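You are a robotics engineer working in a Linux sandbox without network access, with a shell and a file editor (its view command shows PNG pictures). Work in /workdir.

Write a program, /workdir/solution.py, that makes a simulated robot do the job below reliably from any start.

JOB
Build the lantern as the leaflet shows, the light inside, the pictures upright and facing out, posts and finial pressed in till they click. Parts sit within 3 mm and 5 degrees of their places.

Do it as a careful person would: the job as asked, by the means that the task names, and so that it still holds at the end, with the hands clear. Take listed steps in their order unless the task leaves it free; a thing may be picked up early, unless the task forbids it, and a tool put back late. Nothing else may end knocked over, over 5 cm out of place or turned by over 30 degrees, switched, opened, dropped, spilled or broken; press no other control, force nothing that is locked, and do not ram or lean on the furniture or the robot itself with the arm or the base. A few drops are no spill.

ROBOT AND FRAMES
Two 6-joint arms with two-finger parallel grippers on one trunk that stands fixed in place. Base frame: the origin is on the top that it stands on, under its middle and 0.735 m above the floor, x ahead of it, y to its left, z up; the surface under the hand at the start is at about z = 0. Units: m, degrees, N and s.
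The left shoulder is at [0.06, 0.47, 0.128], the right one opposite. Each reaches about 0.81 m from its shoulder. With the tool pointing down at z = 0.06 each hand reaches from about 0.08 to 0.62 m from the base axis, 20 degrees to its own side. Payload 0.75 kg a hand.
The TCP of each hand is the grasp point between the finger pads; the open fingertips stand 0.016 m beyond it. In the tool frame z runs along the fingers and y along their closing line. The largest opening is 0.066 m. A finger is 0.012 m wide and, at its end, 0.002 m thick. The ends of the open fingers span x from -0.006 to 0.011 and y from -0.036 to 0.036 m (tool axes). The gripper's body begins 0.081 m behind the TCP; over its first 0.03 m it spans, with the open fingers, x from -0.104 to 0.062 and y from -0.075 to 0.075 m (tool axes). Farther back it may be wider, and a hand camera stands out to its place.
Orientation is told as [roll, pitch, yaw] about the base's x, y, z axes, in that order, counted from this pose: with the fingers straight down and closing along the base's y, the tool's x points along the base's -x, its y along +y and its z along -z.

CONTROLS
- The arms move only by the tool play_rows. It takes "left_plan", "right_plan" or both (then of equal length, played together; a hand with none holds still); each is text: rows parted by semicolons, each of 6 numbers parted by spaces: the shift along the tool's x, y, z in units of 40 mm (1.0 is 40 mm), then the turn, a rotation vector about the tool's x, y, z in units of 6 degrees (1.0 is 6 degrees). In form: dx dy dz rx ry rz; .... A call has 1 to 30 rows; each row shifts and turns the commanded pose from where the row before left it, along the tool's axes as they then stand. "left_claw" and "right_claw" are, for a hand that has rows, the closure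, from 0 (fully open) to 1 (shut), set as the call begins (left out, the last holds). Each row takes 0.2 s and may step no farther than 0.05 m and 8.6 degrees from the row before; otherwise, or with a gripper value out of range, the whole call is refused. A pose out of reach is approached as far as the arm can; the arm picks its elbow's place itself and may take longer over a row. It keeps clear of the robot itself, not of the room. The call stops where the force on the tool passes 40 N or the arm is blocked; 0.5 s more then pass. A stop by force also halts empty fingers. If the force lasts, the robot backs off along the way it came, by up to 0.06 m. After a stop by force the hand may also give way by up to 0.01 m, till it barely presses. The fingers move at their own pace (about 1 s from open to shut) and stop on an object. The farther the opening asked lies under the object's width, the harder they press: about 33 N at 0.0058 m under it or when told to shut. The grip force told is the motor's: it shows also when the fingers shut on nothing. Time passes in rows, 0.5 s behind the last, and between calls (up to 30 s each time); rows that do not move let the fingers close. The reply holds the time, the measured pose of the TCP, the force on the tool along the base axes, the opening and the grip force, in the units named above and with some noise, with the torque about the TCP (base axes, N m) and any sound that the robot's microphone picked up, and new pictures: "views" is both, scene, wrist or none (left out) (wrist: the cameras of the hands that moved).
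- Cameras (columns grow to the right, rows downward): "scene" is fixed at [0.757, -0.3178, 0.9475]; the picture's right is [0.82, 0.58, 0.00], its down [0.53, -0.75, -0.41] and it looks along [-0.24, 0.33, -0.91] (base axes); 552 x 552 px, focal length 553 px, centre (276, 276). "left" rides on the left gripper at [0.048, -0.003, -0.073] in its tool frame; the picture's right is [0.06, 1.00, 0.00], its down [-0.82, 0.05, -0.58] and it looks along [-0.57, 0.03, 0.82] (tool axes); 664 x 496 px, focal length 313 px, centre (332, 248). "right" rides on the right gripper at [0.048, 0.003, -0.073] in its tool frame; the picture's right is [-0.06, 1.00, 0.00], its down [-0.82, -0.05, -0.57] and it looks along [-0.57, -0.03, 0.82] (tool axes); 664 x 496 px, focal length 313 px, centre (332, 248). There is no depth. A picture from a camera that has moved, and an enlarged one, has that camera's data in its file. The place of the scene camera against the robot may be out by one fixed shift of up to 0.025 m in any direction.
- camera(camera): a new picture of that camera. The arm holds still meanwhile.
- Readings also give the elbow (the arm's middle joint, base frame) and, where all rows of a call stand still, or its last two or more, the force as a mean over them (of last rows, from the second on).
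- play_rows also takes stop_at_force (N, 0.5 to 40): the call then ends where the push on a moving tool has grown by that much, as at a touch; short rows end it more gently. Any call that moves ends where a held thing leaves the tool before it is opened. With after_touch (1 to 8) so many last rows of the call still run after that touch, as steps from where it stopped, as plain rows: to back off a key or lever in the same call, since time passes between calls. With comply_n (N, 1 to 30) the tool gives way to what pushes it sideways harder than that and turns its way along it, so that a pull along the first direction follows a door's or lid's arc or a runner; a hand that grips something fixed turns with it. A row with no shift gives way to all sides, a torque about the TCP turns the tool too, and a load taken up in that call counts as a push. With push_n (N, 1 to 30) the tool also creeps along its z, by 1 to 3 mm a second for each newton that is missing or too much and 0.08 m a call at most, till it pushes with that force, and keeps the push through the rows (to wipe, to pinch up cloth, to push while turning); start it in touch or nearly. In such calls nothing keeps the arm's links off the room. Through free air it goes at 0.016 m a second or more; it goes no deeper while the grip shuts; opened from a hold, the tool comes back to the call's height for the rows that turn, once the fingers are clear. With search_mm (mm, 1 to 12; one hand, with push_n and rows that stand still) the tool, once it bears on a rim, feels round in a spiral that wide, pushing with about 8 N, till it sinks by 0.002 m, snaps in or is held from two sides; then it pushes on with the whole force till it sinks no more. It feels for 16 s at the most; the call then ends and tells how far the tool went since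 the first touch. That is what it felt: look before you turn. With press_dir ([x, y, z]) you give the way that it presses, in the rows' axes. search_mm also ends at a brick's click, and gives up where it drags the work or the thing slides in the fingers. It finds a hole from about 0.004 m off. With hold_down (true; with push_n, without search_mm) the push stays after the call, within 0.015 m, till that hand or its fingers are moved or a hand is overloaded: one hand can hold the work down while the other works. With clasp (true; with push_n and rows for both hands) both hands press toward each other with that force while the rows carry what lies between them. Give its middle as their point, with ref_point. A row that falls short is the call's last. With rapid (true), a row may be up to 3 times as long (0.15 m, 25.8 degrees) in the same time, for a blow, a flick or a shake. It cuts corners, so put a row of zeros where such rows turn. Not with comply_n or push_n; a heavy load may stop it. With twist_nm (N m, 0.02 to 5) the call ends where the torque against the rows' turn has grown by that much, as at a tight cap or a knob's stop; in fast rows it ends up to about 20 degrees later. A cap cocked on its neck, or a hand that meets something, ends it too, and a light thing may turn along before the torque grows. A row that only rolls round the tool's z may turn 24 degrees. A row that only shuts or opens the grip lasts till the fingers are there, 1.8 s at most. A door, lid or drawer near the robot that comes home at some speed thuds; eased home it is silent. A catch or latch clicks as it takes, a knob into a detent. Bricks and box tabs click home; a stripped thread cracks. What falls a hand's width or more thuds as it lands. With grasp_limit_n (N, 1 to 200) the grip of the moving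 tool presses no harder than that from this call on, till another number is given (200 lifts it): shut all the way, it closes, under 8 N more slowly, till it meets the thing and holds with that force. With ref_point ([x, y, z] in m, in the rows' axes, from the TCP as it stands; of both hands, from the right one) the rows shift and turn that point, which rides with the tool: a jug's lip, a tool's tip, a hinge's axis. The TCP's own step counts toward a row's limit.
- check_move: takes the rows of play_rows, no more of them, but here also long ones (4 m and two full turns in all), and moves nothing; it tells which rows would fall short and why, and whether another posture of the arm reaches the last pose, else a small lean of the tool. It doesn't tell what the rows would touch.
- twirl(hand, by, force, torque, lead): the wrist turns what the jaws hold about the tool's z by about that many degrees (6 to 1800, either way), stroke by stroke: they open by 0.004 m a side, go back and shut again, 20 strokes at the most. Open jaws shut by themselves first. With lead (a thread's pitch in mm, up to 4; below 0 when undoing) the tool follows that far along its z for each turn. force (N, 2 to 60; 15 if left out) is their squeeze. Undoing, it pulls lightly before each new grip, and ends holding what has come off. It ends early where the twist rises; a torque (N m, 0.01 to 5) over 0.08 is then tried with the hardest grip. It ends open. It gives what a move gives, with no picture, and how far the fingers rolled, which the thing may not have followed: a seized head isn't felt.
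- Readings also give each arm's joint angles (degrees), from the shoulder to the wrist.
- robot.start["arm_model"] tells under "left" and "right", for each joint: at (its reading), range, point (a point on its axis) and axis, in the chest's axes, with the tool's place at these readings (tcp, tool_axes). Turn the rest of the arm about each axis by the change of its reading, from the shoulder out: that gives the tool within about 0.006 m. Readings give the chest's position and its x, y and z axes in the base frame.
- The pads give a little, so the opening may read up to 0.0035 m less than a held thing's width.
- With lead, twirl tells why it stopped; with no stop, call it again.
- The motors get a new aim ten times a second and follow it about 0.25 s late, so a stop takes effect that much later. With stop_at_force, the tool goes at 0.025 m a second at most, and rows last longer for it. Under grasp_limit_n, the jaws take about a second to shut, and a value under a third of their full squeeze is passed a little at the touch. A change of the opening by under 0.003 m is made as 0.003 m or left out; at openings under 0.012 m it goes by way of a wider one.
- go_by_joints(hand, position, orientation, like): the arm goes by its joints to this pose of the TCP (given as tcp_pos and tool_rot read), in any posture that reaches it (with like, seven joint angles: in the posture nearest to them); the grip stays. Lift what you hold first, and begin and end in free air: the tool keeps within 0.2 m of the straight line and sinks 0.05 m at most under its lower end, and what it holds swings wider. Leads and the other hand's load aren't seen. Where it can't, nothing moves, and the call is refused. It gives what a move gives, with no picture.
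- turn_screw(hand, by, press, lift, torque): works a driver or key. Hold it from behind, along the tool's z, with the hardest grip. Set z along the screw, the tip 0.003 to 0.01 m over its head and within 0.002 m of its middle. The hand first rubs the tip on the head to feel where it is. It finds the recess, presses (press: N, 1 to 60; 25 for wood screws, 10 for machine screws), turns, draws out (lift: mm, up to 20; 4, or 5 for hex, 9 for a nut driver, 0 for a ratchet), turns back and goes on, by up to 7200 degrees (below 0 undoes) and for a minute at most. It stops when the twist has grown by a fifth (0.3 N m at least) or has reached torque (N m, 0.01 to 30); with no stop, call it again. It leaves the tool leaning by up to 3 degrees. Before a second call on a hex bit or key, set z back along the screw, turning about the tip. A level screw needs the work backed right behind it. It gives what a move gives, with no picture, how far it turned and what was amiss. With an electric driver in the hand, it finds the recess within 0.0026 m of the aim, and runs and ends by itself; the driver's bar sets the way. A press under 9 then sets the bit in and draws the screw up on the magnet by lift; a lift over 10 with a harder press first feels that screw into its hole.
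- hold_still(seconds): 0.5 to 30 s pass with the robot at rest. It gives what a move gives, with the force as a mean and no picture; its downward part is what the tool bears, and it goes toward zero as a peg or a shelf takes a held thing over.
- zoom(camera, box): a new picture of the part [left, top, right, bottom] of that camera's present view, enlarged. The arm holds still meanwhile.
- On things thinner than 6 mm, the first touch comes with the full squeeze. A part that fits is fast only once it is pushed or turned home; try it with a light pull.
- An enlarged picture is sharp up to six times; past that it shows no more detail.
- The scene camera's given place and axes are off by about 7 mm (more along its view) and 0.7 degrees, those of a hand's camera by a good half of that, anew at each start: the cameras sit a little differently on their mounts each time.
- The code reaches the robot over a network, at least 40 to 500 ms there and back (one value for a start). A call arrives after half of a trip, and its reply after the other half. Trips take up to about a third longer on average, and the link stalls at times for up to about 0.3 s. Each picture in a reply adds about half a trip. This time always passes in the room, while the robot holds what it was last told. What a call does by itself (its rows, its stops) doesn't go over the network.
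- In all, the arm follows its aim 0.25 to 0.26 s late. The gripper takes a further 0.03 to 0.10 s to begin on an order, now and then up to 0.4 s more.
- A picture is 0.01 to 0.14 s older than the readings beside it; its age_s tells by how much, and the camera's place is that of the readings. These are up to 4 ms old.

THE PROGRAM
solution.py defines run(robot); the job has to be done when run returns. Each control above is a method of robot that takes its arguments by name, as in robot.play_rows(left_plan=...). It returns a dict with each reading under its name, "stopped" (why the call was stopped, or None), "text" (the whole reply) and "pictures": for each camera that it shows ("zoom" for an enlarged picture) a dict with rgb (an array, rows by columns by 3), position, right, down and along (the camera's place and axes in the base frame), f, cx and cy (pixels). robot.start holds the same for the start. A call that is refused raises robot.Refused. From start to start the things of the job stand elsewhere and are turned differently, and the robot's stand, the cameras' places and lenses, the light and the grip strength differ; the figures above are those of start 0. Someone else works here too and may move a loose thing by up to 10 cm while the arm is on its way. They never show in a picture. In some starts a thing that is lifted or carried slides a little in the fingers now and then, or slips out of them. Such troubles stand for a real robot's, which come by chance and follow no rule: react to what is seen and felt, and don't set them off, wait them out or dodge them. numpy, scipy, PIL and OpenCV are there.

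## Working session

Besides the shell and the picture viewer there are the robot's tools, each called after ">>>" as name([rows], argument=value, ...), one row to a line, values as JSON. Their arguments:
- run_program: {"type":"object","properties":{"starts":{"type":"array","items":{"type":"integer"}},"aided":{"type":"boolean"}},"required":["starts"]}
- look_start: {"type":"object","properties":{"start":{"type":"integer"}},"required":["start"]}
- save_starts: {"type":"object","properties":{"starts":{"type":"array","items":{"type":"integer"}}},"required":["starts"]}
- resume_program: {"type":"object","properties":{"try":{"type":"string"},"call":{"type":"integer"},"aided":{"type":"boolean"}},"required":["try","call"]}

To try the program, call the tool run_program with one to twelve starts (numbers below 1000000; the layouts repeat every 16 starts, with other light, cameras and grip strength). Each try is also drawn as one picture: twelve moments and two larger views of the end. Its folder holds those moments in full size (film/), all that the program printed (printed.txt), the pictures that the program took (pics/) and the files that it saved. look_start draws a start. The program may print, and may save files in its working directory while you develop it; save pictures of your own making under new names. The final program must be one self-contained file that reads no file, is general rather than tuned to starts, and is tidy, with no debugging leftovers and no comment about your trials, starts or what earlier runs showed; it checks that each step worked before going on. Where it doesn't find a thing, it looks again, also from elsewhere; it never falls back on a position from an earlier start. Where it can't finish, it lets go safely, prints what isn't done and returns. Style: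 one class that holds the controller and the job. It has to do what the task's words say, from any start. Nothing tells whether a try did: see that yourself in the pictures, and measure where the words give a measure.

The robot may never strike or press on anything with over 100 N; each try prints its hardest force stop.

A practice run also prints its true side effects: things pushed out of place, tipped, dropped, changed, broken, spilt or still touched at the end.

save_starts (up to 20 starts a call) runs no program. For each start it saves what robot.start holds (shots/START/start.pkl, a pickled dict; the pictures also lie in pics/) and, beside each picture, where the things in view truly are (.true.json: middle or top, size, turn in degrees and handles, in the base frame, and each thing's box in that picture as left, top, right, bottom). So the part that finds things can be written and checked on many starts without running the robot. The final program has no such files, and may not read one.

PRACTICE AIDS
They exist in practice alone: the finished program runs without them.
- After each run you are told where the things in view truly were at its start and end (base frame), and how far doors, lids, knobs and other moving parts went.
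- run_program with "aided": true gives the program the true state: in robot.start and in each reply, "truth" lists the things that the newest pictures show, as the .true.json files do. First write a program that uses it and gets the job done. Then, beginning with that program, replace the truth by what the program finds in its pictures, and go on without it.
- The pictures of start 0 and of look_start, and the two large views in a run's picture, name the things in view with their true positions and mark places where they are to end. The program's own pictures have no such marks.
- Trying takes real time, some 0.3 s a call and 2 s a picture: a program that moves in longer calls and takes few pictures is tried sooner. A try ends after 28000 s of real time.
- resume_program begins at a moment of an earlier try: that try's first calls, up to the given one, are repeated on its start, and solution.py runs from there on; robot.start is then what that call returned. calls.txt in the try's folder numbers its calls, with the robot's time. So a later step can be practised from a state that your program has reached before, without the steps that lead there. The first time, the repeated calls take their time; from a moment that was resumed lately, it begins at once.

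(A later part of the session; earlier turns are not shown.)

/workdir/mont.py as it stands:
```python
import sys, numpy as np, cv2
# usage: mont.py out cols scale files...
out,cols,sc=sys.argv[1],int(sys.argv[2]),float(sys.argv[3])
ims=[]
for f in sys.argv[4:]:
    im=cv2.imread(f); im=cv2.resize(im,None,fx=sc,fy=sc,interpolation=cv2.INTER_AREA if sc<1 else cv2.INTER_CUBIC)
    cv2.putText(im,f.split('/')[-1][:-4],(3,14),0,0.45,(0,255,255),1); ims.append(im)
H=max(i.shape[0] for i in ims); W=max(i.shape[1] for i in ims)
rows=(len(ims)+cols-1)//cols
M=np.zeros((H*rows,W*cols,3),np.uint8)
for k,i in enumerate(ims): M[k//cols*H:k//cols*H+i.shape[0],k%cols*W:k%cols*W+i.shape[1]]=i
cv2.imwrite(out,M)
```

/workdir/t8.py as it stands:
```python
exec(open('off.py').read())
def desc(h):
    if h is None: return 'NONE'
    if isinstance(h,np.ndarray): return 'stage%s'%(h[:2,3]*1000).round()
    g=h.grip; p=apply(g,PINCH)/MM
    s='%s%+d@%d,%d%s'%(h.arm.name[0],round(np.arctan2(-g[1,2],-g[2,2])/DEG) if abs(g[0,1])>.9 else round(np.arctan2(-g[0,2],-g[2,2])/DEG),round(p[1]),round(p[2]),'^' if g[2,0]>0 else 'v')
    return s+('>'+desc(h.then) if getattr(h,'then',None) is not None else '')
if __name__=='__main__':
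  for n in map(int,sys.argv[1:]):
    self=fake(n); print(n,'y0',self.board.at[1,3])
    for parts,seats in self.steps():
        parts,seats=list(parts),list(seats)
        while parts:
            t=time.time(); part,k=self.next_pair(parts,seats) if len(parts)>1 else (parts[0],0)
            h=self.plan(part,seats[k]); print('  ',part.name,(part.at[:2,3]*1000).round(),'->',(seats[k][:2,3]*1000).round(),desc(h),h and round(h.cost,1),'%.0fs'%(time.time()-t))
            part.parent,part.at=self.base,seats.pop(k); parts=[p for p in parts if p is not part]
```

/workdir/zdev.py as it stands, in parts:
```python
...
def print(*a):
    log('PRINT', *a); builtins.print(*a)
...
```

```bash
cd /workdir && cat zdev.py zexp.py off.py sub.py ev.sh show.sh
```

```text
# ================= development hooks (not part of the final program) =================
import os, pickle, time, builtins, traceback
exec(open('/workdir/dev.py').read())
_LOG = open('log.txt', 'w'); _N = [0]; _T0 = time.time(); _SELF = [None]; _CALLS = [0]
def log(*a):
    _LOG.write('[%d t%.0f] ' % (_CALLS[0], _SELF[0].state.get('time_s', 0) if _SELF[0] else 0) + ' '.join(str(x) for x in a) + '\n'); _LOG.flush()
def print(*a):
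    log('PRINT', *a); builtins.print(*a)
def p6(d): return '(%.1f %.1f %.1f | %.1f %.1f %.1f)' % (*(d[:3] / MM), *(d[3:] / DEG))
def ppose(T): return '[%.1f %.1f %.1f | z %.2f %.2f %.2f y %.2f %.2f %.2f]' % (*(T[:3, 3] / MM), *T[:3, 2], *T[:3, 1])
def short(x):
    if isinstance(x, SimpleNamespace): return getattr(x, 'name', 'ns')
    if isinstance(x, np.ndarray) and x.shape == (4, 4): return ppose(x)
    if isinstance(x, (list, tuple)): return '[' + ','.join(short(v) for v in x[:4]) + ']'
    if isinstance(x, float): return '%.4g' % x
    if isinstance(x, np.ndarray): return str((x * 1000).round(1)) if x.size < 7 else 'arr'
    return str(x)
B = LanternBuilder
def wrap(name, after=None):
    f = getattr(B, name, None)
    if f is None: return
    def g(self, *a, **k):
        _SELF[0] = self
        if after is None: log('>', name, *[short(x) for x in a], *['%s=%s' % (n, short(v)) for n, v in k.items()])
        pre = {id(x): x.at.copy() for x in [m.tool for m in self.arms] + [self.scene] + self.things}
        r = f(self, *a, **k)
        if after: after(self, r, pre, *a, **k)
        elif r is not None: log('<', name, short(r))
        return r
    setattr(B, name, g)
def save_ov(r, tag):
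    os.makedirs('ov', exist_ok=True); _N[0] += 1
    for k in range(len(r.scans)):
        cv2.imwrite('ov/%03d_%d_%s_%s.jpg' % (_N[0], k, r.scans[k].view.camera.name, tag), overlay(r, k), [cv2.IMWRITE_JPEG_QUALITY, 85])
    return _N[0]
def a_measure(self, r, pre, views, parts=(), **k):
    n = save_ov(r, 'm')
    log('measure #%d' % n, ' '.join('%s:%.2f/%d' % (v.camera.name, *support(r, self.things, v)) for v in views))
    for f in r.free:
        d = step_between(pre.get(id(f), f.at), f.at)
        if np.abs(d).max() > 1e-5 and (f is not self.scene or np.abs(d).max() > 1e-3):
            log('    ', f.name, 'moved', p6(d), 'sd', p6(np.sqrt(np.diag(f.cov))), *(['sup %.2f/%d' % support(r, [f]), ppose(world(f))] if f.mesh else []))
def a_call(self, r, pre, control, **k):
    _CALLS[0] += 1
    extra = {n: v for n, v in r.items() if n not in self.robot.start and n not in ('pictures', 'taken') and 'mean force' not in n and 'joints allow' not in n and 'of its own' not in n and 'stops so far' not in n}
    if r.get('stopped') or extra or 'reach' in r['text']: log('CALL', control, r.get('stopped'), extra, [l for l in r['text'].split('\n') if 'reach' in l])
def a_drive(self, r, pre, arm, path, *a, **k):
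    log('  drive', arm.name, len(path), 'rows; miss deg', ((arm.q - path[-1]) / DEG).round(2), 'mm', ((chain(arm.shoulder, arm.q)[0] - chain(arm.shoulder, path[-1])[0])[:3, 3] / MM).round(1), 'q', (arm.q / DEG).round(0), 'F', arm.force)
def a_settle(self, r, pre, arm, tool, point=PINCH, *a, **k):
    log('  settled', arm.name, p6(step_between(tool @ pose(point), arm.tool.at @ pose(point))))
def a_recognise(self, r, pre, part, place, views):
    q = fit(views, self.bodies() + [part], [(part, part.at, spread(.01, .01))], (6,))
    log('recognise #%d' % save_ov(q, part.name), part.name, place.round(3), '%.2f' % r, ppose(part.at))
def a_claw(self, r, pre, arm, gap, **k): log('  claw', arm.name, '%.1f -> %.1f' % (gap / MM, arm.gap / MM), self.state[arm.name + '_finger_force'])
for _n, _a in dict(measure=a_measure, call=a_call, drive=a_drive, recognise=a_recognise, claw=a_claw).items(): wrap(_n, _a)
exec(open('/workdir/zexp.py').read())
def checkpoint(self, tag):
    os.makedirs('ck', exist_ok=True)
    pickle.dump(({**{k: v for k, v in vars(self).items() if k != 'robot'}, 'state': {k: v for k, v in self.state.items() if k != 'pictures'}}, _N[0]), open('ck/%d.pkl' % _CALLS[0], 'wb')); log('CHECKPOINT', tag, _CALLS[0])
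def run(robot):
    self = B.__new__(B) if RESUME else B(robot); _SELF[0] = self
    try:
        if RESUME:
            self.robot = robot; self.state = dict(robot.start); log('resumed', list(robot.start))
            state, _N[0] = pickle.load(open('/workdir/runs/%s/ck/%d.pkl' % RESUME, 'rb')); vars(self).update(state); self.state.update(robot.start); _CALLS[0] = RESUME[1]; self.sense()
        main(self)
    except Exception:
        log(traceback.format_exc()); print(traceback.format_exc().strip().split('\n')[-1])
    pickle.dump([(a.shoulder, a.sights, a.rests) for a in self.arms], open('arms.pkl', 'wb'))
    print('real %.0f s, cpu %.0f s' % (time.time() - _T0, time.process_time()))
RESUME=None
for _n in 'travel watch find glide land press take reach_for let_go hand_over lay_down carry enter press_home'.split(): wrap(_n)
_inst=B.install
def _install(self,part,seat):
    checkpoint(self,part.name); log('=========== INSTALL',part.name,short(seat)); return _inst(self,part,seat)
B.install=_install
def main(self): self.build()
import glob,pickle,json,time,sys
open('/tmp/all.py','w').write(''.join(open(f).read() for f in sorted(glob.glob('/workdir/src/*.py')))); exec(compile(open('/tmp/all.py').read(),'/tmp/all.py','exec'))
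exec(open('/workdir/dev.py').read())
def log(*a): pass
def p6(d): return '(%.1f %.1f %.1f | %.1f %.1f %.1f)' % (*(d[:3] / MM), *(d[3:] / DEG))
def ppose(T): return '[%.1f %.1f %.1f | z %.2f %.2f %.2f y %.2f %.2f %.2f]' % (*(T[:3, 3] / MM), *T[:3, 2], *T[:3, 1])
def fake(n):
    S=pickle.load(open('/workdir/shots/%d/start.pkl'%n,'rb')); self=LanternBuilder(SimpleNamespace(start=S))
    T={}
    for f in glob.glob('/workdir/shots/%d/pics/*.true.json'%n):
        for t in json.load(open(f))['things']: T[t['name']]=t
    T.setdefault('lantern base',dict(centre=[.47,-.02,0])); self.set_kit(); self.board.at=pose((*T['lantern base']['centre'][:2],BOARD_TOP)); self.things=self.kit+[self.leaflet]
    if 'leaflet' in T: self.leaflet.at=inverse(self.board.at)@pose((*T['leaflet']['centre'][:2],0),about_z((T['leaflet']['yaw']-90)*DEG))@pose(X*.0955,about_y(-27.5*DEG))
    self.roof,self.puck,self.finial=(thing(n,np.eye(4)) for n in('roof','puck','finial'))
    t=T['lantern roof']; self.roof.at=pose(t['centre'],about_z(t['yaw']*DEG))@pose(-Z*.019)
    t=T['light puck']; self.puck.at=pose(t['centre'],about_y(t['tilt']*DEG))@pose(-Z*.017)
    t=T.get('finial',dict(centre=[.5,.1,.02],yaw=0,tilt=90)); self.finial.at=pose(t['centre'],about_z((t['yaw']+90)*DEG)@about_y(t['tilt']*DEG))@pose(-Z*.009)
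    self.things+=[self.roof,self.puck,self.finial]
    for a in self.arms: put(self,a,self.parking(a))
    return self
def put(self,a,T):
    self.state[a.name+'_tcp_pos']=T[:3,3]; self.state[a.name+'_tool_rot']=Rotation.from_matrix(T[:3,:3]@DOWN).as_euler('xyz',degrees=True); self.sense()
def ck(run,call):
    self=LanternBuilder.__new__(LanternBuilder); vars(self).update(pickle.load(open('/workdir/runs/%s/ck/%d.pkl'%(run,call),'rb'))[0]); return self
def sub(f,a,b):
    f='/workdir/'+f; s=open(f).read(); assert s.count(a)==1,(f,s.count(a),a); open(f,'w').write(s.replace(a,b))
def between(f,a,b,new):
    f='/workdir/'+f; s=open(f).read(); i=s.index(a); j=s.index(b,i+1) if b else len(s); open(f,'w').write(s[:i]+new+s[j:])
#!/bin/bash
# ev.sh RUN : key events
grep -E "INSTALL|MISS|IN \(|SEATED|heard|Setback|CALL|PRINT" /workdir/runs/$1/log.txt | grep -v "None {'stops so far" | sed 's/ | z .*//; s/=========== //' | cut -c1-${2:-150}
show () 
{ 
    grep -v "drive\|^\[[0-9]* t[0-9]*\]      \(left\|right\|scene\|base\) moved" runs/$1/log.txt | awk -v a=$2 -v b=$3 '{n=substr($1,2)+0} n>=a && n<=b' | cut -c1-${4:-185}
}
```

```bash
cd /workdir && . ./show.sh; ./ev.sh 025_start18 | head -30; show 025_start18 92 112 200
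```

```text
[26 t26] INSTALL puck [-0.0 -0.0 -10.0
[50 t75]    MISS (0.5 0.2 -1.1 | -0.4 0.5 -0.2)
[54 t79]    MISS (0.1 1.1 0.8 | 0.0 -0.1 -0.1)
[58 t84]    MISS (0.1 0.9 -0.6 | 0.2 -0.1 -0.0)
[64 t92]    IN (-0.8 -0.0 0.9 | 0.1 -0.0 0.1)
[70 t99]    SEATED True (-0.6 -0.4 0.3 | -1.3 0.3 -0.0)
[73 t99] INSTALL post [38.0 38.0 0.0
[99 t156]    MISS (-0.1 -0.6 -3.1 | -0.1 0.2 -0.5)
[103 t160]    MISS (-0.0 0.0 -1.0 | 0.0 0.3 -0.2)
[109 t169]    IN (0.5 0.2 4.9 | -0.1 0.1 0.3)
[110 t172] PRINT Setback: the post caught on the rim.
[113 t172] INSTALL post [38.0 38.0 0.0
[121 t180]    MISS (-2.0 0.7 -1.9 | 0.1 0.3 0.3)
[125 t184]    MISS (-0.2 -0.1 1.7 | -0.0 0.0 -0.2)
[131 t193]    IN (-0.0 -0.1 2.7 | -0.4 0.4 -0.1)
[133 t197] CALL play_rows None {'heard': 'snap'} []
[140 t204]    SEATED True (0.1 -0.1 -0.2 | -0.0 -0.1 -0.1)
[143 t204] INSTALL post [38.0 -38.0 0.0
[168 t247]    MISS (-0.2 0.4 0.7 | 0.2 0.0 -0.0)
[172 t252]    MISS (0.3 -0.2 -0.7 | 0.1 0.1 -0.1)
[178 t260]    IN (0.2 0.2 1.2 | -0.1 -0.2 -0.1)
[182 t268] CALL play_rows None {'heard': 'snap'} []
[189 t274]    SEATED True (-0.0 0.0 0.1 | -0.0 -0.0 0.1)
[192 t274] INSTALL post [-38.0 38.0 0.0
[217 t317]    MISS (0.1 -0.5 -0.3 | 0.2 0.1 -0.2)
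[221 t321]    MISS (0.5 -0.4 -0.8 | -0.1 -0.2 -0.1)
[227 t330]    IN (-0.3 -0.2 1.2 | 0.2 -0.0 0.1)
[231 t338] CALL play_rows None {'heard': 'snap'} []
[238 t344]    SEATED True (-0.0 0.1 -0.2 | 0.0 0.1 -0.4)
[241 t344] INSTALL post [-38.0 -38.0 0.0
[95 t151] measure #20 left:0.90/467 right:0.85/287 scene:0.96/242
[95 t151]      post moved (0.0 0.1 -0.0 | -0.0 0.0 -0.1) sd (0.1 0.2 0.2 | 0.3 0.1 0.3) sup 0.84/144 [507.8 -32.9 62.4 | z 0.00 0.00 1.00 y 0.00 1.00 -0.00]
[95 t151] > enter right [[38.0 38.0 13.0 | z 0.00 0.00 1.00 y -0.00 1.00 0.00],[38.0 38.0 11.0 | z 0.00 0.00 1.00 y -0.00 1.00 0.00],[38.0 38.0 9.0 | z 0.00 0.00 1.00 y -0.00 1.00 0.00],[38.0 38.0 7.0
[95 t151] > land right [508.3 -41.2 116.7 | z -0.00 0.65 -0.76 y 1.00 -0.00 -0.01]
[99 t156] measure #21 left:0.89/503 right:0.86/267 scene:0.98/254
[99 t156]      post moved (0.1 -0.0 0.1 | -0.1 0.1 0.1) sd (0.2 0.2 0.2 | 0.3 0.1 0.3) sup 0.81/131 [508.2 -31.9 38.9 | z 0.00 0.00 1.00 y 0.01 1.00 -0.00]
[99 t156]    MISS (-0.1 -0.6 -3.1 | -0.1 0.2 -0.5)
[99 t156] > land right [508.3 -41.2 116.7 | z -0.01 0.64 -0.76 y 1.00 -0.00 -0.01]
[103 t160] measure #22 left:0.89/507 right:0.88/274 scene:0.98/240
[103 t160]      post moved (0.0 -0.0 -0.1 | 0.0 0.0 0.0) sd (0.2 0.2 0.2 | 0.3 0.1 0.3) sup 0.83/133 [508.2 -31.2 41.0 | z 0.00 -0.00 1.00 y 0.01 1.00 0.00]
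[103 t160]    MISS (-0.0 0.0 -1.0 | 0.0 0.3 -0.2)
[103 t160] > land right [508.3 -41.2 116.6 | z -0.01 0.64 -0.76 y 1.00 -0.00 -0.01] [[508.3 -41.2 114.6 | z -0.01 0.64 -0.76 y 1.00 -0.00 -0.01],[508.3 -41.2 112.6 | z -0.01 0.64 -0.76 y 1.00 -0.00 -0
[104 t166] > press right [2]
[109 t169] measure #23 left:0.90/483 right:0.84/253 scene:0.98/258
[109 t169]      post moved (-0.6 -0.4 -0.6 | 0.3 -0.7 0.3) sd (0.2 0.2 0.2 | 0.3 0.1 0.3) sup 0.79/122 [509.0 -30.6 33.9 | z 0.00 0.00 1.00 y -0.01 1.00 -0.00]
[109 t169]    IN (0.5 0.2 4.9 | -0.1 0.1 0.3)
[109 t169] > glide right [509.2 -40.4 132.4 | z -0.01 0.65 -0.76 y 1.00 0.01 -0.00]
[110 t172] PRINT Setback: the post caught on the rim.
[111 t172] review base 1.00/104
[112 t172] review roof 0.84/62
```

```bash
cd /workdir && . ./show.sh; show 025_start28 46 66 200
```

```text
[49 t66] measure #11 left:0.94/280 right:0.98/423 scene:0.95/391
[49 t66]      puck moved (-0.2 -0.1 0.1 | 0.0 -0.0 0.0) sd (0.2 0.1 0.2 | 0.3 0.5 0.2) sup 0.89/204 [471.6 -68.9 31.7 | z -0.00 0.00 1.00 y 0.97 -0.25 0.00]
[49 t66]    MISS (-1.1 1.3 -1.3 | 0.2 0.0 0.0)
[49 t66] > land left [462.5 -64.2 59.3 | z 0.46 -0.34 -0.82 y -0.60 -0.80 0.00]
[53 t70] measure #12 left:0.93/279 right:0.98/433 scene:0.95/386
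[53 t70]      puck moved (-0.1 -0.0 0.4 | 0.0 0.5 0.0) sd (0.1 0.1 0.2 | 0.3 0.5 0.2) sup 0.89/204 [469.3 -68.7 32.3 | z -0.01 0.00 1.00 y 0.97 -0.25 0.01]
[53 t70]    MISS (-0.7 -1.0 -0.7 | 0.4 -0.2 -0.0)
[53 t70] > land left [462.6 -64.3 59.9 | z 0.45 -0.34 -0.83 y -0.60 -0.80 0.00]
[57 t74] measure #13 left:0.94/279 right:0.99/426 scene:0.95/388
[57 t74]      puck moved (0.2 -0.0 -0.4 | -0.0 -0.1 -0.0) sd (0.1 0.1 0.2 | 0.3 0.5 0.2) sup 0.89/197 [470.5 -69.2 34.9 | z 0.01 -0.00 1.00 y 0.97 -0.26 -0.01]
[57 t74]    MISS (-0.5 0.3 1.9 | -0.3 -0.0 -0.2)
[57 t74] > land left [462.6 -64.3 59.4 | z 0.45 -0.34 -0.82 y -0.60 -0.80 0.00] [[462.6 -64.3 57.4 | z 0.45 -0.34 -0.82 y -0.60 -0.80 0.00],[462.6 -64.3 55.4 | z 0.45 -0.34 -0.82 y -0.60 -0.80 0.00],[
[58 t79] > press left [2]
[63 t82] measure #14 left:0.94/277 right:0.96/414 scene:0.95/404
[63 t82]      puck moved (-0.5 -0.1 0.2 | 1.0 -1.2 0.7) sd (0.2 0.2 0.2 | 0.5 0.7 0.3) sup 0.83/159 [470.2 -69.1 25.4 | z 0.00 -0.03 1.00 y 0.97 -0.25 -0.01]
[63 t82]    IN (0.0 0.1 6.4 | -0.6 1.6 0.4)
[63 t82] > glide left [462.8 -64.2 76.3 | z 0.46 -0.34 -0.82 y -0.60 -0.80 -0.00]
[64 t85] PRINT Setback: the puck caught on the rim.
[65 t85] review base 0.96/119
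[66 t85] review roof 0.89/165
```

```bash
cd /workdir && . ./show.sh; show 025_start29 398 416 200; for s in 17 18 20 23 24 25 26 28 29; do echo == $s; grep -E "IN \(" runs/025_start$s/log.txt | sed 's/.*IN //' | tr '\n' ' '; echo; done
```

```text
[400 t590] measure #80 left:0.95/79 right:0.94/413 scene:0.92/466
[400 t590]      panel moved (0.5 -0.1 -1.7 | -0.3 -1.5 -0.0) sd (0.3 0.2 0.4 | 0.2 0.5 0.2) sup 0.86/160 [496.9 -76.7 115.8 | z 0.00 0.11 0.99 y -0.02 0.99 -0.11]
[400 t590]    MISS (-0.9 1.5 0.1 | -1.4 0.4 0.1)
[400 t590] > land left [497.9 -55.6 193.9 | z 0.01 -0.96 -0.29 y 1.00 0.01 -0.00]
[404 t594] measure #81 left:0.87/78 right:0.94/411 scene:0.92/461
[404 t594]      panel moved (0.4 0.1 -1.5 | -0.3 -1.5 -0.1) sd (0.4 0.2 0.4 | 0.2 0.5 0.2) sup 0.81/152 [497.6 -76.2 116.7 | z -0.00 0.11 0.99 y -0.03 0.99 -0.11]
[404 t594]    MISS (-0.0 1.9 1.0 | -1.4 0.1 0.5)
[404 t594] > land left [497.9 -59.2 194.3 | z -0.00 -0.95 -0.31 y 1.00 -0.00 -0.00]
[408 t599] measure #82 left:0.95/86 right:0.93/415 scene:0.91/464
[408 t599]      panel moved (0.8 -0.1 -2.0 | -0.2 0.1 -0.3) sd (0.3 0.2 0.4 | 0.2 0.5 0.2) sup 0.85/157 [497.7 -76.6 115.0 | z -0.00 0.09 1.00 y -0.03 1.00 -0.09]
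[408 t599]    MISS (0.0 1.6 -0.7 | -0.3 0.1 0.2)
[408 t599] > land left [497.9 -61.3 194.3 | z -0.00 -0.95 -0.31 y 1.00 -0.01 0.00] [[497.9 -61.3 192.3 | z -0.00 -0.95 -0.31 y 1.00 -0.01 0.00],[497.9 -61.3 190.3 | z -0.00 -0.95 -0.31 y 1.00 -0.01 0.
[412 t605] measure #83 left:0.91/99 right:0.89/445 scene:0.92/456
[412 t605]      panel moved (0.9 -0.2 -2.6 | -0.1 -0.9 -0.2) sd (0.3 0.2 0.3 | 0.2 0.4 0.2) sup 0.76/192 [498.8 -75.6 115.8 | z -0.01 0.08 1.00 y -0.03 1.00 -0.08]
[412 t605]    IN (1.0 2.1 86.8 | -4.9 -0.0 0.6)
[412 t605] > glide left [498.9 -62.9 211.8 | z 0.00 -0.94 -0.33 y 1.00 0.00 0.01]
[413 t609] PRINT Setback: the panel caught on a post.
[414 t609] review base 0.93/256
[415 t609] review roof 0.94/160
[416 t609] review finial 0.77/8
[416 t609] CHECKPOINT panel 416
[416 t609] =========== INSTALL panel [38.0 0.0 0.0 | z 0.00 0.00 1.00 y 0.00 1.00 0.00]
[416 t609] > hand_over left right [-0.0 -0.3 -2.5 | z -0.00 -0.26 0.97 y -1.00 0.00 0.00]
[416 t609] > travel left [482.4 14.9 211.8 | z 0.03 -0.88 -0.48 y -0.97 0.09 -0.22]
== 17
(0.1 0.1 0.5 | -0.5 1.1 0.2) (0.1 0.0 2.1 | -0.2 0.1 0.8) (-0.0 0.3 2.0 | -0.2 -0.1 0.1) (-0.2 -0.2 1.1 | 0.0 -0.0 -0.3) (-0.3 -0.3 1.7 | -0.1 -0.0 0.1) (0.1 -0.8 67.9 | -2.0 0.0 -0.9) (-0.1 -0.8 67.9 | -2.2 -0.4 -0.4) (-0.1 -0.1 67.7 | 2.2 -0.1 0.5) (-0.3 -0.5 69.5 | -2.1 0.2 -0.2) (0.5 -0.2 -0.2 | 0.1 0.0 -0.1) (-0.1 -0.2 1.0 | -0.2 -0.1 0.2) 
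== 18
(-0.8 -0.0 0.9 | 0.1 -0.0 0.1) (0.5 0.2 4.9 | -0.1 0.1 0.3) (-0.0 -0.1 2.7 | -0.4 0.4 -0.1) (0.2 0.2 1.2 | -0.1 -0.2 -0.1) (-0.3 -0.2 1.2 | 0.2 -0.0 0.1) (0.0 0.2 1.1 | -0.1 -0.3 -0.1) (0.6 -0.0 66.6 | -2.3 0.0 -0.1) (0.5 -0.1 69.6 | 2.2 0.3 0.0) (-0.2 0.0 70.4 | -2.1 -0.1 -0.6) (-0.4 -0.0 71.1 | -2.0 0.3 0.1) (-0.3 -0.7 -0.2 | -0.0 0.0 0.0) (-0.1 -0.4 1.3 | 0.3 -0.2 -0.2) 
== 20
(0.3 0.4 0.9 | -0.2 -1.2 0.1) (-0.1 0.3 1.1 | -0.1 0.2 0.1) (-0.1 0.1 1.5 | -0.9 1.0 1.1) (-0.1 0.1 1.3 | -0.3 -0.0 0.3) (0.1 -0.2 1.3 | -0.1 -0.3 -0.1) (0.0 -0.2 71.6 | 2.4 0.1 0.6) (-0.2 0.9 68.3 | -0.5 -0.3 -0.3) (-0.2 0.1 66.3 | -1.7 0.2 -0.1) (0.6 0.1 71.5 | -2.3 0.2 -0.0) (0.3 0.3 0.1 | 0.1 0.3 0.2) (-0.0 0.3 1.1 | 0.0 -0.4 0.0) 
== 23
(0.1 -0.4 1.0 | 0.4 -1.4 0.3) (-0.0 0.0 1.2 | 0.4 -0.7 0.4) (0.2 0.1 0.9 | -0.0 0.5 0.6) (0.2 -0.2 1.1 | -0.5 0.1 0.5) (0.1 -0.1 1.2 | 0.2 -0.4 -0.1) (-0.2 0.1 68.1 | -2.0 0.0 -0.0) (0.4 0.2 70.2 | -2.1 0.3 -0.2) (-0.2 0.2 68.5 | 2.2 -0.3 0.5) (-0.4 -0.5 68.7 | -1.8 0.3 -0.2) (-0.3 -0.7 -0.1 | 0.0 -0.0 0.0) (0.1 -0.3 2.0 | -0.5 -0.2 0.0) 
== 24
(0.6 -0.1 -0.4 | 0.7 1.5 0.2) (-0.2 0.1 0.9 | 0.5 0.2 0.3) (0.3 0.2 1.2 | 0.1 -0.4 -0.2) (-0.3 -0.1 1.3 | -0.2 0.0 0.7) (-0.0 -0.2 1.3 | 0.1 -0.3 0.0) (0.3 -0.5 68.0 | -2.0 -0.3 -0.8) (-0.1 0.3 68.8 | 1.7 -0.2 0.7) (-0.4 -0.1 67.9 | -1.8 0.2 -0.6) (0.3 0.1 68.2 | -1.9 0.3 -0.4) (0.5 0.4 0.1 | 0.2 0.0 0.0) (0.1 -0.2 1.4 | 0.2 -0.2 -0.1) 
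== 25
(-0.7 -1.3 0.7 | -2.3 1.0 -0.1) (-0.3 -0.1 1.3 | -0.3 0.2 -0.4) (0.1 -0.3 1.3 | -0.2 -0.3 0.0) (0.2 -0.2 1.4 | -0.2 0.2 -0.2) (-0.4 -0.2 1.5 | -0.0 -0.0 -0.1) (0.3 -0.2 68.1 | -2.1 -0.1 -0.4) (-0.1 0.0 70.1 | -1.8 -0.4 -0.7) (-0.2 0.1 67.6 | 2.2 0.2 -0.0) (-0.3 -0.6 70.7 | -2.5 0.1 -0.7) (0.3 -0.7 0.4 | -0.1 -0.0 -0.0) (-0.2 0.3 1.2 | -0.3 -0.0 -0.1) 
== 26
(-0.1 0.4 0.3 | 0.5 -1.0 -0.1) (-0.2 0.1 1.0 | 0.6 -0.1 0.3) (-0.1 0.1 1.3 | -0.1 0.3 0.2) (0.1 0.2 1.3 | -0.2 0.1 0.2) (0.3 0.1 1.3 | -0.1 -0.1 -0.0) (0.4 0.3 70.5 | -2.3 0.2 -0.1) (0.0 -0.0 68.0 | 2.2 -0.1 0.4) (-0.0 -0.5 70.0 | -1.9 0.2 -0.6) (0.6 0.1 68.2 | -2.0 0.4 0.0) (0.1 -0.5 -0.0 | 0.0 0.0 -0.1) (0.1 0.4 1.3 | -0.2 0.3 0.4) 
== 28
(0.0 0.1 6.4 | -0.6 1.6 0.4) (-0.3 -0.3 4.3 | -1.2 1.5 0.4) (-0.3 -0.0 1.7 | -1.2 -0.0 0.2) (-0.1 0.1 1.4 | 0.1 0.2 0.3) (-0.2 0.0 1.7 | -0.3 0.2 -0.2) (0.3 0.1 1.2 | -0.1 -0.3 0.1) (0.3 0.1 68.1 | -2.2 0.3 0.0) (0.4 -0.1 69.1 | 2.3 0.2 0.0) (-0.3 -0.1 70.6 | -2.2 -0.1 -0.8) (-0.2 -0.5 69.0 | -2.2 0.2 0.1) (-0.0 -0.8 0.1 | 0.1 -0.1 0.2) (0.2 0.1 1.2 | 0.0 -0.4 0.6) 
== 29
(-0.4 0.2 0.3 | -0.8 1.1 0.5) (-0.1 0.3 1.6 | -1.2 0.1 0.4) (0.3 -0.3 1.2 | -0.1 -0.1 0.4) (0.1 -0.2 2.6 | -0.2 0.1 0.1) (0.2 0.2 2.1 | -0.2 -0.2 -0.0) (-0.2 -0.6 69.3 | -2.1 0.1 -0.8) (-0.5 0.3 68.1 | 2.1 0.2 0.3) (1.0 2.1 86.8 | -4.9 -0.0 0.6) (-0.4 0.0 70.9 | -2.5 -0.7 -0.4) (0.3 -0.1 67.6 | -2.2 0.1 -0.7) (0.6 0.3 -0.2 | 0.0 0.1 -0.0) (-0.2 -0.1 1.1 | -0.1 -0.5 0.0) 
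```

```bash
cd /workdir && . ./show.sh; show 025_start29 384 400 230; ls runs/025_start29/ov | grep -E "^08[0-3]"; python3 mont.py v/a.png 3 0.8 runs/025_start29/ov/080_* runs/025_start29/ov/083_*
```

```text
[385 t572]   claw left 0.0 -> 1.8 33.2
[385 t572] > glide left [471.8 191.5 121.3 | z -0.01 -0.96 -0.26 y 1.00 0.01 -0.08] step=0.008
[388 t574] measure #77 left:0.87/290 scene:0.91/406
[388 t574]      panel moved (0.2 -0.2 -0.1 | -0.1 -0.2 -0.3) sd (0.6 0.1 0.5 | 0.1 0.6 0.1) sup 0.95/125 [466.1 160.5 45.7 | z 0.08 -0.00 1.00 y -0.01 1.00 0.00]
[388 t574] > carry left [38.0 0.0 0.0 | z 0.00 0.00 1.00 y -0.00 1.00 0.00]
[388 t574] > watch right [497.5 -77.7 109. ] [[496.4 -47.0 208.6 | z 0.02 -0.97 -0.26 y 1.00 0.02 0.01],[496.5 -47.0 184.6 | z 0.02 -0.97 -0.26 y 1.00 0.02 0.01],[495.6 -8.4 195.0 | z 0.02 -0.97 -0.26 y 1.00 0.02 0.01]]
[388 t574] > travel left [496.4 -47.0 208.6 | z 0.02 -0.97 -0.26 y 1.00 0.02 0.01]
[392 t581] measure #78 left:0.96/73 right:0.87/402 scene:0.95/474
[392 t581]      panel moved (1.4 -0.1 -2.5 | -0.5 -4.4 0.2) sd (0.4 0.1 0.5 | 0.1 0.5 0.2) sup 0.78/172 [497.8 -74.4 131.1 | z -0.01 0.07 1.00 y -0.05 1.00 -0.07]
[392 t581] > enter left [[38.0 -1.1 86.9 | z 0.00 0.09 1.00 y -0.00 1.00 -0.09],[38.0 -1.1 84.9 | z 0.00 0.09 1.00 y -0.00 1.00 -0.09],[38.0 -1.1 82.9 | z 0.00 0.09 1.00 y -0.00 1.00 -0.09],[38.0 -0.9 81.4 | z 0.00 0.09 1.00 y -0.
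[392 t581] > land left [497.4 -49.5 191.8 | z 0.01 -0.97 -0.25 y 1.00 0.01 0.00]
[396 t586] measure #79 left:0.86/81 right:0.94/403 scene:0.93/465
[396 t586]      panel moved (1.3 -0.1 -1.0 | -0.1 -0.8 0.0) sd (0.3 0.1 0.4 | 0.1 0.5 0.2) sup 0.82/158 [497.6 -76.4 114.4 | z -0.01 0.10 1.00 y -0.02 0.99 -0.10]
[396 t586]    MISS (-0.1 1.9 -1.4 | -0.7 -0.0 0.0)
[396 t586] > land left [497.7 -51.9 193.2 | z 0.01 -0.96 -0.26 y 1.00 0.01 0.00]
[400 t590] measure #80 left:0.95/79 right:0.94/413 scene:0.92/466
[400 t590]      panel moved (0.5 -0.1 -1.7 | -0.3 -1.5 -0.0) sd (0.3 0.2 0.4 | 0.2 0.5 0.2) sup 0.86/160 [496.9 -76.7 115.8 | z 0.00 0.11 0.99 y -0.02 0.99 -0.11]
[400 t590]    MISS (-0.9 1.5 0.1 | -1.4 0.4 0.1)
[400 t590] > land left [497.9 -55.6 193.9 | z 0.01 -0.96 -0.29 y 1.00 0.01 -0.00]
080_0_left_m.jpg
080_1_right_m.jpg
080_2_scene_m.jpg
081_0_left_m.jpg
081_1_right_m.jpg
081_2_scene_m.jpg
082_0_left_m.jpg
082_1_right_m.jpg
082_2_scene_m.jpg
083_0_left_m.jpg
083_1_right_m.jpg
083_2_scene_m.jpg
```

View /workdir/v/a.png

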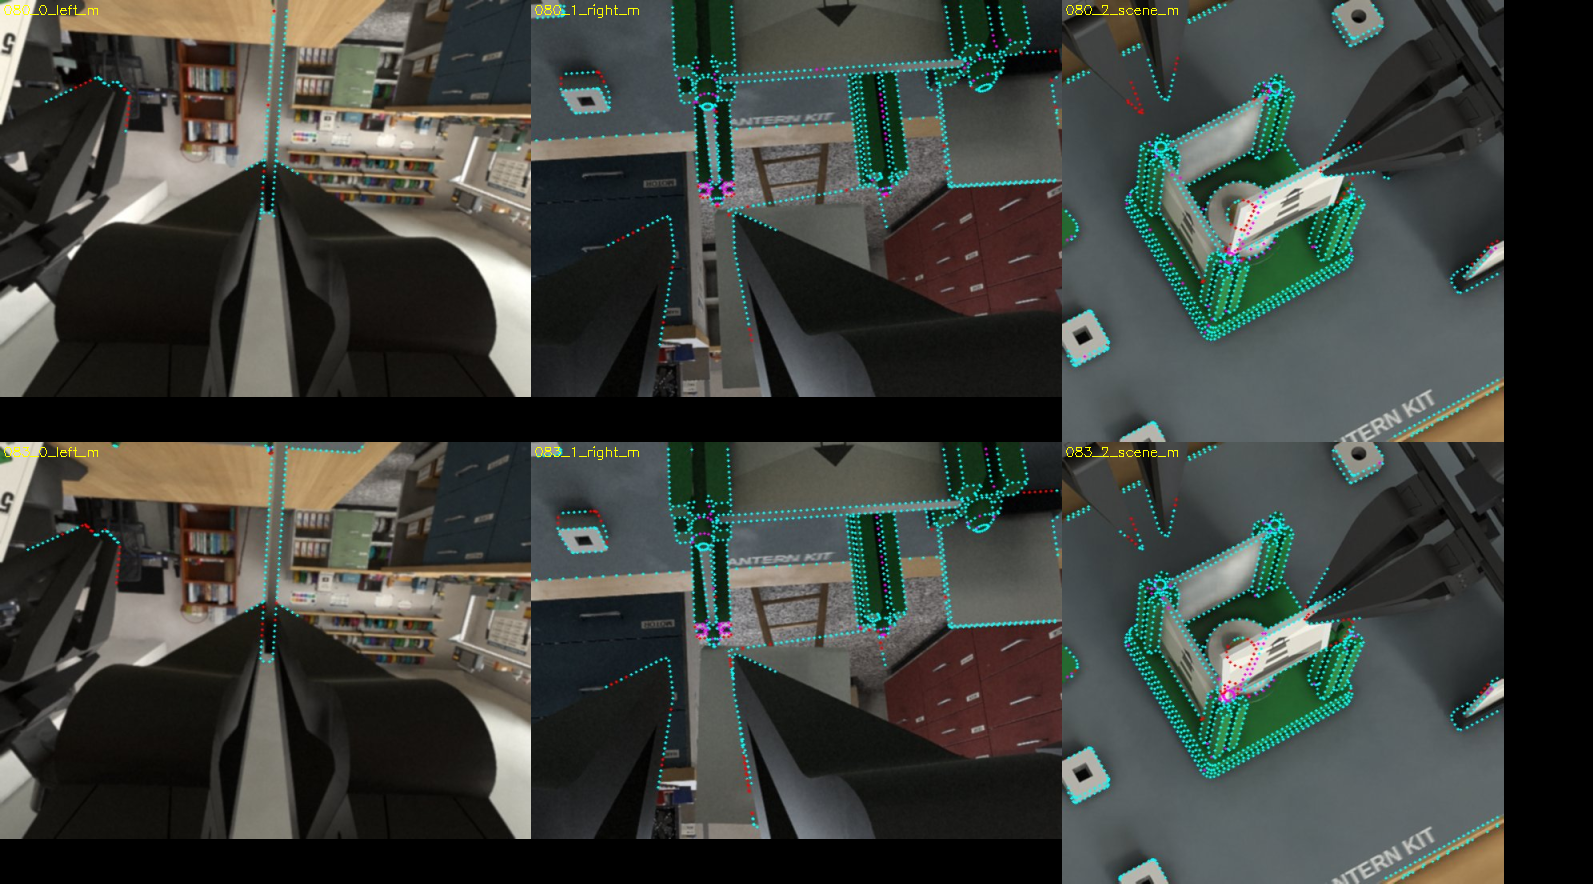

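```bash
cd /workdir && . ./show.sh; grep -E "finial|ahead|PRINT" runs/025_start30/log.txt | cut -c1-200 | head -30; ls runs/025_start30/ck runs/025_start30/ov | grep -E "finial|pkl" | tr '\n' ' '; echo; show 025_start31 50 70 200 | grep -v "review\|measure" | head -30; cat t12.py
```

```text
[14 t13] > find finial [ns,ns]
[15 t13] recognise #4 finial [0.51 0.24 0.02] 0.70 [500.4 226.7 10.1 | z 0.43 0.90 0.08 y -0.90 0.43 -0.02]
[23 t31] review finial 0.65/36
[27 t31] review finial 0.63/37
[67 t107] ahead None None
[70 t107] review finial 0.63/35
[123 t218] review finial 0.67/37
[173 t300] review finial 0.67/35
[221 t381] review finial 0.60/35
[269 t451] review finial 0.65/35
[333 t567] review finial 0.66/35
[376 t645] review finial 0.70/36
[419 t723] review finial 0.71/36
[456 t794] ahead None None
[459 t794] review finial 0.64/30
[504 t878] review finial 0.67/35
[504 t878] CHECKPOINT finial 504
[504 t878] =========== INSTALL finial [0.0 0.0 118.0 | z 0.00 0.00 1.00 y 0.00 1.00 0.00]
[504 t878] PRINT Setback: no grip brings the finial to its place.
[506 t878] review finial 0.67/36
[506 t878] CHECKPOINT finial 506
[506 t878] =========== INSTALL finial [0.0 0.0 118.0 | z 0.00 0.00 1.00 y 0.00 1.00 0.00]
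[506 t878] PRINT Setback: no grip brings the finial to its place.
[508 t878] review finial 0.73/35
[508 t878] CHECKPOINT finial 508
[508 t878] =========== INSTALL finial [0.0 0.0 118.0 | z 0.00 0.00 1.00 y 0.00 1.00 0.00]
[508 t878] PRINT Setback: no grip brings the finial to its place.
[510 t878] review finial 0.65/36
[510 t878] CHECKPOINT finial 510
[510 t878] =========== INSTALL finial [0.0 0.0 118.0 | z 0.00 0.00 1.00 y 0.00 1.00 0.00]
123.pkl 173.pkl 221.pkl 269.pkl 27.pkl 333.pkl 376.pkl 419.pkl 459.pkl 504.pkl 506.pkl 508.pkl 510.pkl 70.pkl 004_0_scene_finial.jpg 
[50 t68]      puck moved (0.4 0.2 0.3 | -0.3 -0.3 0.6) sd (0.3 0.1 0.2 | 0.2 0.9 0.4) sup 0.94/88 [624.7 -30.2 46.0 | z 0.48 0.02 0.87 y 0.28 0.94 -0.18]
[50 t68] > lay_down right [361.2 -330.0 13.0 | z 0.00 0.00 1.00 y -0.99 0.13 0.00]
[50 t68] > travel right [367.6 -336.5 71.4 | z -0.63 0.64 -0.43 y -0.71 -0.71 -0.01]
[50 t68] PRINT Setback: the right arm has no clear way.
[53 t68] CHECKPOINT puck 53
[53 t68] =========== INSTALL puck [-0.0 -0.0 -10.0 | z 0.00 0.00 1.00 y 0.00 1.00 0.00]
[53 t68] > lay_down right [361.2 -330.0 13.0 | z 0.00 0.00 1.00 y -0.99 0.13 0.00]
[53 t68] > travel right [367.6 -336.5 71.4 | z -0.63 0.64 -0.43 y -0.71 -0.71 -0.01]
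[53 t68] PRINT Setback: the right arm has no clear way.
[56 t68] CHECKPOINT puck 56
[56 t68] =========== INSTALL puck [-0.0 -0.0 -10.0 | z 0.00 0.00 1.00 y 0.00 1.00 0.00]
[56 t68] > lay_down right [361.2 -330.0 13.0 | z 0.00 0.00 1.00 y -0.99 0.13 0.00]
[56 t68] > travel right [367.6 -336.5 71.4 | z -0.63 0.64 -0.43 y -0.71 -0.71 -0.01]
[56 t68] PRINT Setback: the right arm has no clear way.
[56 t68] Traceback (most recent call last):
[56 t68] PRINT RuntimeError: the puck could not be put in
[56 t68] PRINT real 247 s, cpu 61 s
exec(open('t8.py').read().split("if __name__")[0])
def why(self,part):
    at=world(part); res=[]
    for arm,d,grip in self.grips(part):
        w=girth(part,grip); sp=self.space(arm,[part],w+OPENING,held=False,others=[])
        for k in range(part.turns):
            T=at@pose(rot=about_z(2*np.pi*k/part.turns))@grip; rr=[];ww=[];ok=True
            for P in (T,shifted(T,Z*LIFT),T@pose(-Z*BACK)):
                ww.append(np.linalg.norm(P[:3,3]-HAND*P[:3,2]-arm.shoulder))
                if ww[-1]>.61 or P[2,2]>0: ok=False;break
                q=joints_for(arm.shoulder,P); ok&=in_range(q); rr.append(self.room(sp,q))
            if ok: res.append((min(min(rr)/MM-1.5,(.603-max(ww))/MM),arm.name[0],desc(SimpleNamespace(grip=grip,arm=arm)),round(np.degrees(np.arcsin(grip[2,1]))),(np.array(rr)/MM).round(1),(np.array(ww)/MM).round(),T[:3,2].round(2)))
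    for r in sorted(res,key=lambda r:-r[0])[:4]: print('  ',r)
s=fake(1); print(len(s.grips(s.puck)),[desc(SimpleNamespace(grip=g,arm=a)) for a,d,g in s.grips(s.puck) if d>=5][::2]); why(s,s.puck)
for n in (9,14):
    s=fake(n)
    for parts,seats in s.steps()[:-1]:
        for p,t in zip(parts,seats): p.parent,p.at=s.base,t
    print(n,len(s.beginnings(s.finial))); why(s,s.finial)
```

```bash
cd /workdir && cat t8.py | head -40; cat t11.py; python3 - <<'P'
import json,glob
for n in range(16):
    T={}
    for f in glob.glob('shots/%d/pics/*.true.json'%n):
        for t in json.load(open(f))['things']: T[t['name']]=t
    print(n,*[ '%s %s y%s t%s;'%(k[:10],T[k]['centre'],T[k].get('yaw'),T[k].get('tilt')) for k in ('lantern base','light puck','lantern roof','finial') if k in T])
P
python3 mont.py v/a.png 2 1 runs/025_start30/ov/004_0_scene_finial.jpg runs/025_start30/ov/00[5-6]*
```

```text
exec(open('off.py').read())
def desc(h):
    if h is None: return 'NONE'
    if isinstance(h,np.ndarray): return 'stage%s'%(h[:2,3]*1000).round()
    g=h.grip; p=apply(g,PINCH)/MM
    s='%s%+d@%d,%d%s'%(h.arm.name[0],round(np.arctan2(-g[1,2],-g[2,2])/DEG) if abs(g[0,1])>.9 else round(np.arctan2(-g[0,2],-g[2,2])/DEG),round(p[1]),round(p[2]),'^' if g[2,0]>0 else 'v')
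    return s+('>'+desc(h.then) if getattr(h,'then',None) is not None else '')
if __name__=='__main__':
  for n in map(int,sys.argv[1:]):
    self=fake(n); print(n,'y0',self.board.at[1,3])
    for parts,seats in self.steps():
        parts,seats=list(parts),list(seats)
        while parts:
            t=time.time(); part,k=self.next_pair(parts,seats) if len(parts)>1 else (parts[0],0)
            h=self.plan(part,seats[k]); print('  ',part.name,(part.at[:2,3]*1000).round(),'->',(seats[k][:2,3]*1000).round(),desc(h),h and round(h.cost,1),'%.0fs'%(time.time()-t))
            part.parent,part.at=self.base,seats.pop(k); parts=[p for p in parts if p is not part]
exec(open('t8.py').read().split("if __name__")[0])
def log(*a): print('     ',*a,end='')
for n in map(int,sys.argv[1:]):
    self=fake(n); st=self.steps(); t=time.time()
    h=self.plan(self.puck,st[0][1][0]); print(n,'puck',desc(h),h and round(h.cost,1),'%.0fs'%(time.time()-t),end='')
    self.puck.parent,self.puck.at=self.base,st[0][1][0]
    def take(*a): raise RuntimeError
    self.take=take; t=time.time()
    try: self.clear_ahead(self.finial,st[-1][1][0])
    except RuntimeError: print(' MOVE',end='')
    print(' %.0fs'%(time.time()-t),end='')
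    for parts,seats in st[1:]:
        if len(parts)==1: t=time.time(); h=self.plan(parts[0],seats[0]); print(' |',parts[0].name,desc(h),h and round(h.cost,1),'%.0fs'%(time.time()-t),end='')
        for p,s in zip(parts,seats): p.parent,p.at=self.base,s
    print()
0 lantern ba [0.47, -0.07, 0.02] y90.0 t0; light puck [0.58, -0.067, 0.028] y23.0 t0; lantern ro [0.389, -0.36, 0.03] y-33.0 t0; finial [0.479, 0.244, 0.012] y75.0 t68;
1 lantern ba [0.47, -0.12, 0.02] y90.0 t0; light puck [0.647, 0.041, 0.017] y152.0 t0; lantern ro [0.38, -0.315, 0.03] y90.0 t0; finial [0.431, -0.218, 0.02] y-33.0 t90;
2 lantern ba [0.47, -0.07, 0.02] y90.0 t0; light puck [0.638, -0.032, 0.023] y-43.0 t19; lantern ro [0.38, -0.265, 0.03] y90.0 t0; finial [0.337, 0.089, 0.02] y-74.0 t90;
3 lantern ba [0.47, -0.07, 0.02] y90.0 t0; light puck [0.592, -0.068, 0.028] y162.0 t0; lantern ro [0.498, -0.361, 0.03] y-155.0 t0; finial [0.393, 0.225, 0.02] y132.0 t90;
4 light puck [0.595, 0.002, 0.028] y-98.0 t0; lantern ro [0.452, -0.312, 0.03] y-33.0 t0; finial [0.39, -0.06, 0.02] y-25.0 t90;
5 lantern ba [0.47, -0.12, 0.02] y90.0 t0; light puck [0.333, -0.216, 0.028] y-173.0 t0; lantern ro [0.38, -0.315, 0.03] y90.0 t0; finial [0.322, 0.038, 0.02] y127.0 t90;
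6 lantern ba [0.47, 0.03, 0.02] y90.0 t0; light puck [0.538, -0.259, 0.028] y-43.0 t0; lantern ro [0.373, -0.098, 0.03] y-95.0 t0; finial [0.601, 0.217, 0.02] y65.0 t90;
7 lantern ba [0.47, -0.07, 0.02] y90.0 t0; light puck [0.638, -0.24, 0.023] y-171.0 t19; lantern ro [0.376, -0.231, 0.03] y75.0 t0; finial [0.462, 0.254, 0.009] y36.0 t90;
8 lantern ba [0.47, -0.07, 0.02] y90.0 t0; light puck [0.522, -0.355, 0.028] y-38.0 t0; lantern ro [0.38, -0.265, 0.03] y90.0 t0; finial [0.421, -0.149, 0.02] y-98.0 t90;
9 lantern ba [0.47, -0.07, 0.02] y90.0 t0; light puck [0.359, 0.003, 0.028] y102.0 t0; lantern ro [0.543, -0.346, 0.03] y2.0 t0; finial [0.652, 0.122, 0.009] y174.0 t90;
10 lantern ba [0.47, -0.07, 0.02] y90.0 t0; light puck [0.356, -0.009, 0.028] y-139.0 t0; lantern ro [0.469, -0.359, 0.03] y172.0 t0; finial [0.641, -0.054, 0.009] y120.0 t90;
11 lantern ba [0.47, -0.02, 0.02] y90.0 t0; light puck [0.606, 0.1, 0.028] y-15.0 t0; lantern ro [0.388, -0.181, 0.03] y-72.0 t0; finial [0.393, 0.263, 0.02] y-65.0 t90;
12 lantern ba [0.47, -0.07, 0.02] y90.0 t0; light puck [0.376, 0.109, 0.028] y-75.0 t0; lantern ro [0.479, -0.364, 0.03] y-70.0 t0; finial [0.609, 0.111, 0.02] y-106.0 t90;
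13 lantern ba [0.47, -0.07, 0.02] y90.0 t0; light puck [0.582, -0.079, 0.028] y-105.0 t0; lantern ro [0.374, -0.223, 0.03] y10.0 t0; finial [0.526, 0.107, 0.02] y-78.0 t90;
14 lantern ba [0.47, -0.07, 0.02] y90.0 t0; light puck [0.399, 0.12, 0.028] y-9.0 t0; lantern ro [0.362, -0.251, 0.03] y1.0 t0; finial [0.505, 0.242, 0.011] y94.0 t110;
15 lantern ba [0.47, -0.07, 0.02] y90.0 t0; light puck [0.631, -0.028, 0.024] y-178.0 t27; lantern ro [0.522, -0.352, 0.03] y-16.0 t0; finial [0.561, 0.225, 0.02] y-155.0 t90;
```

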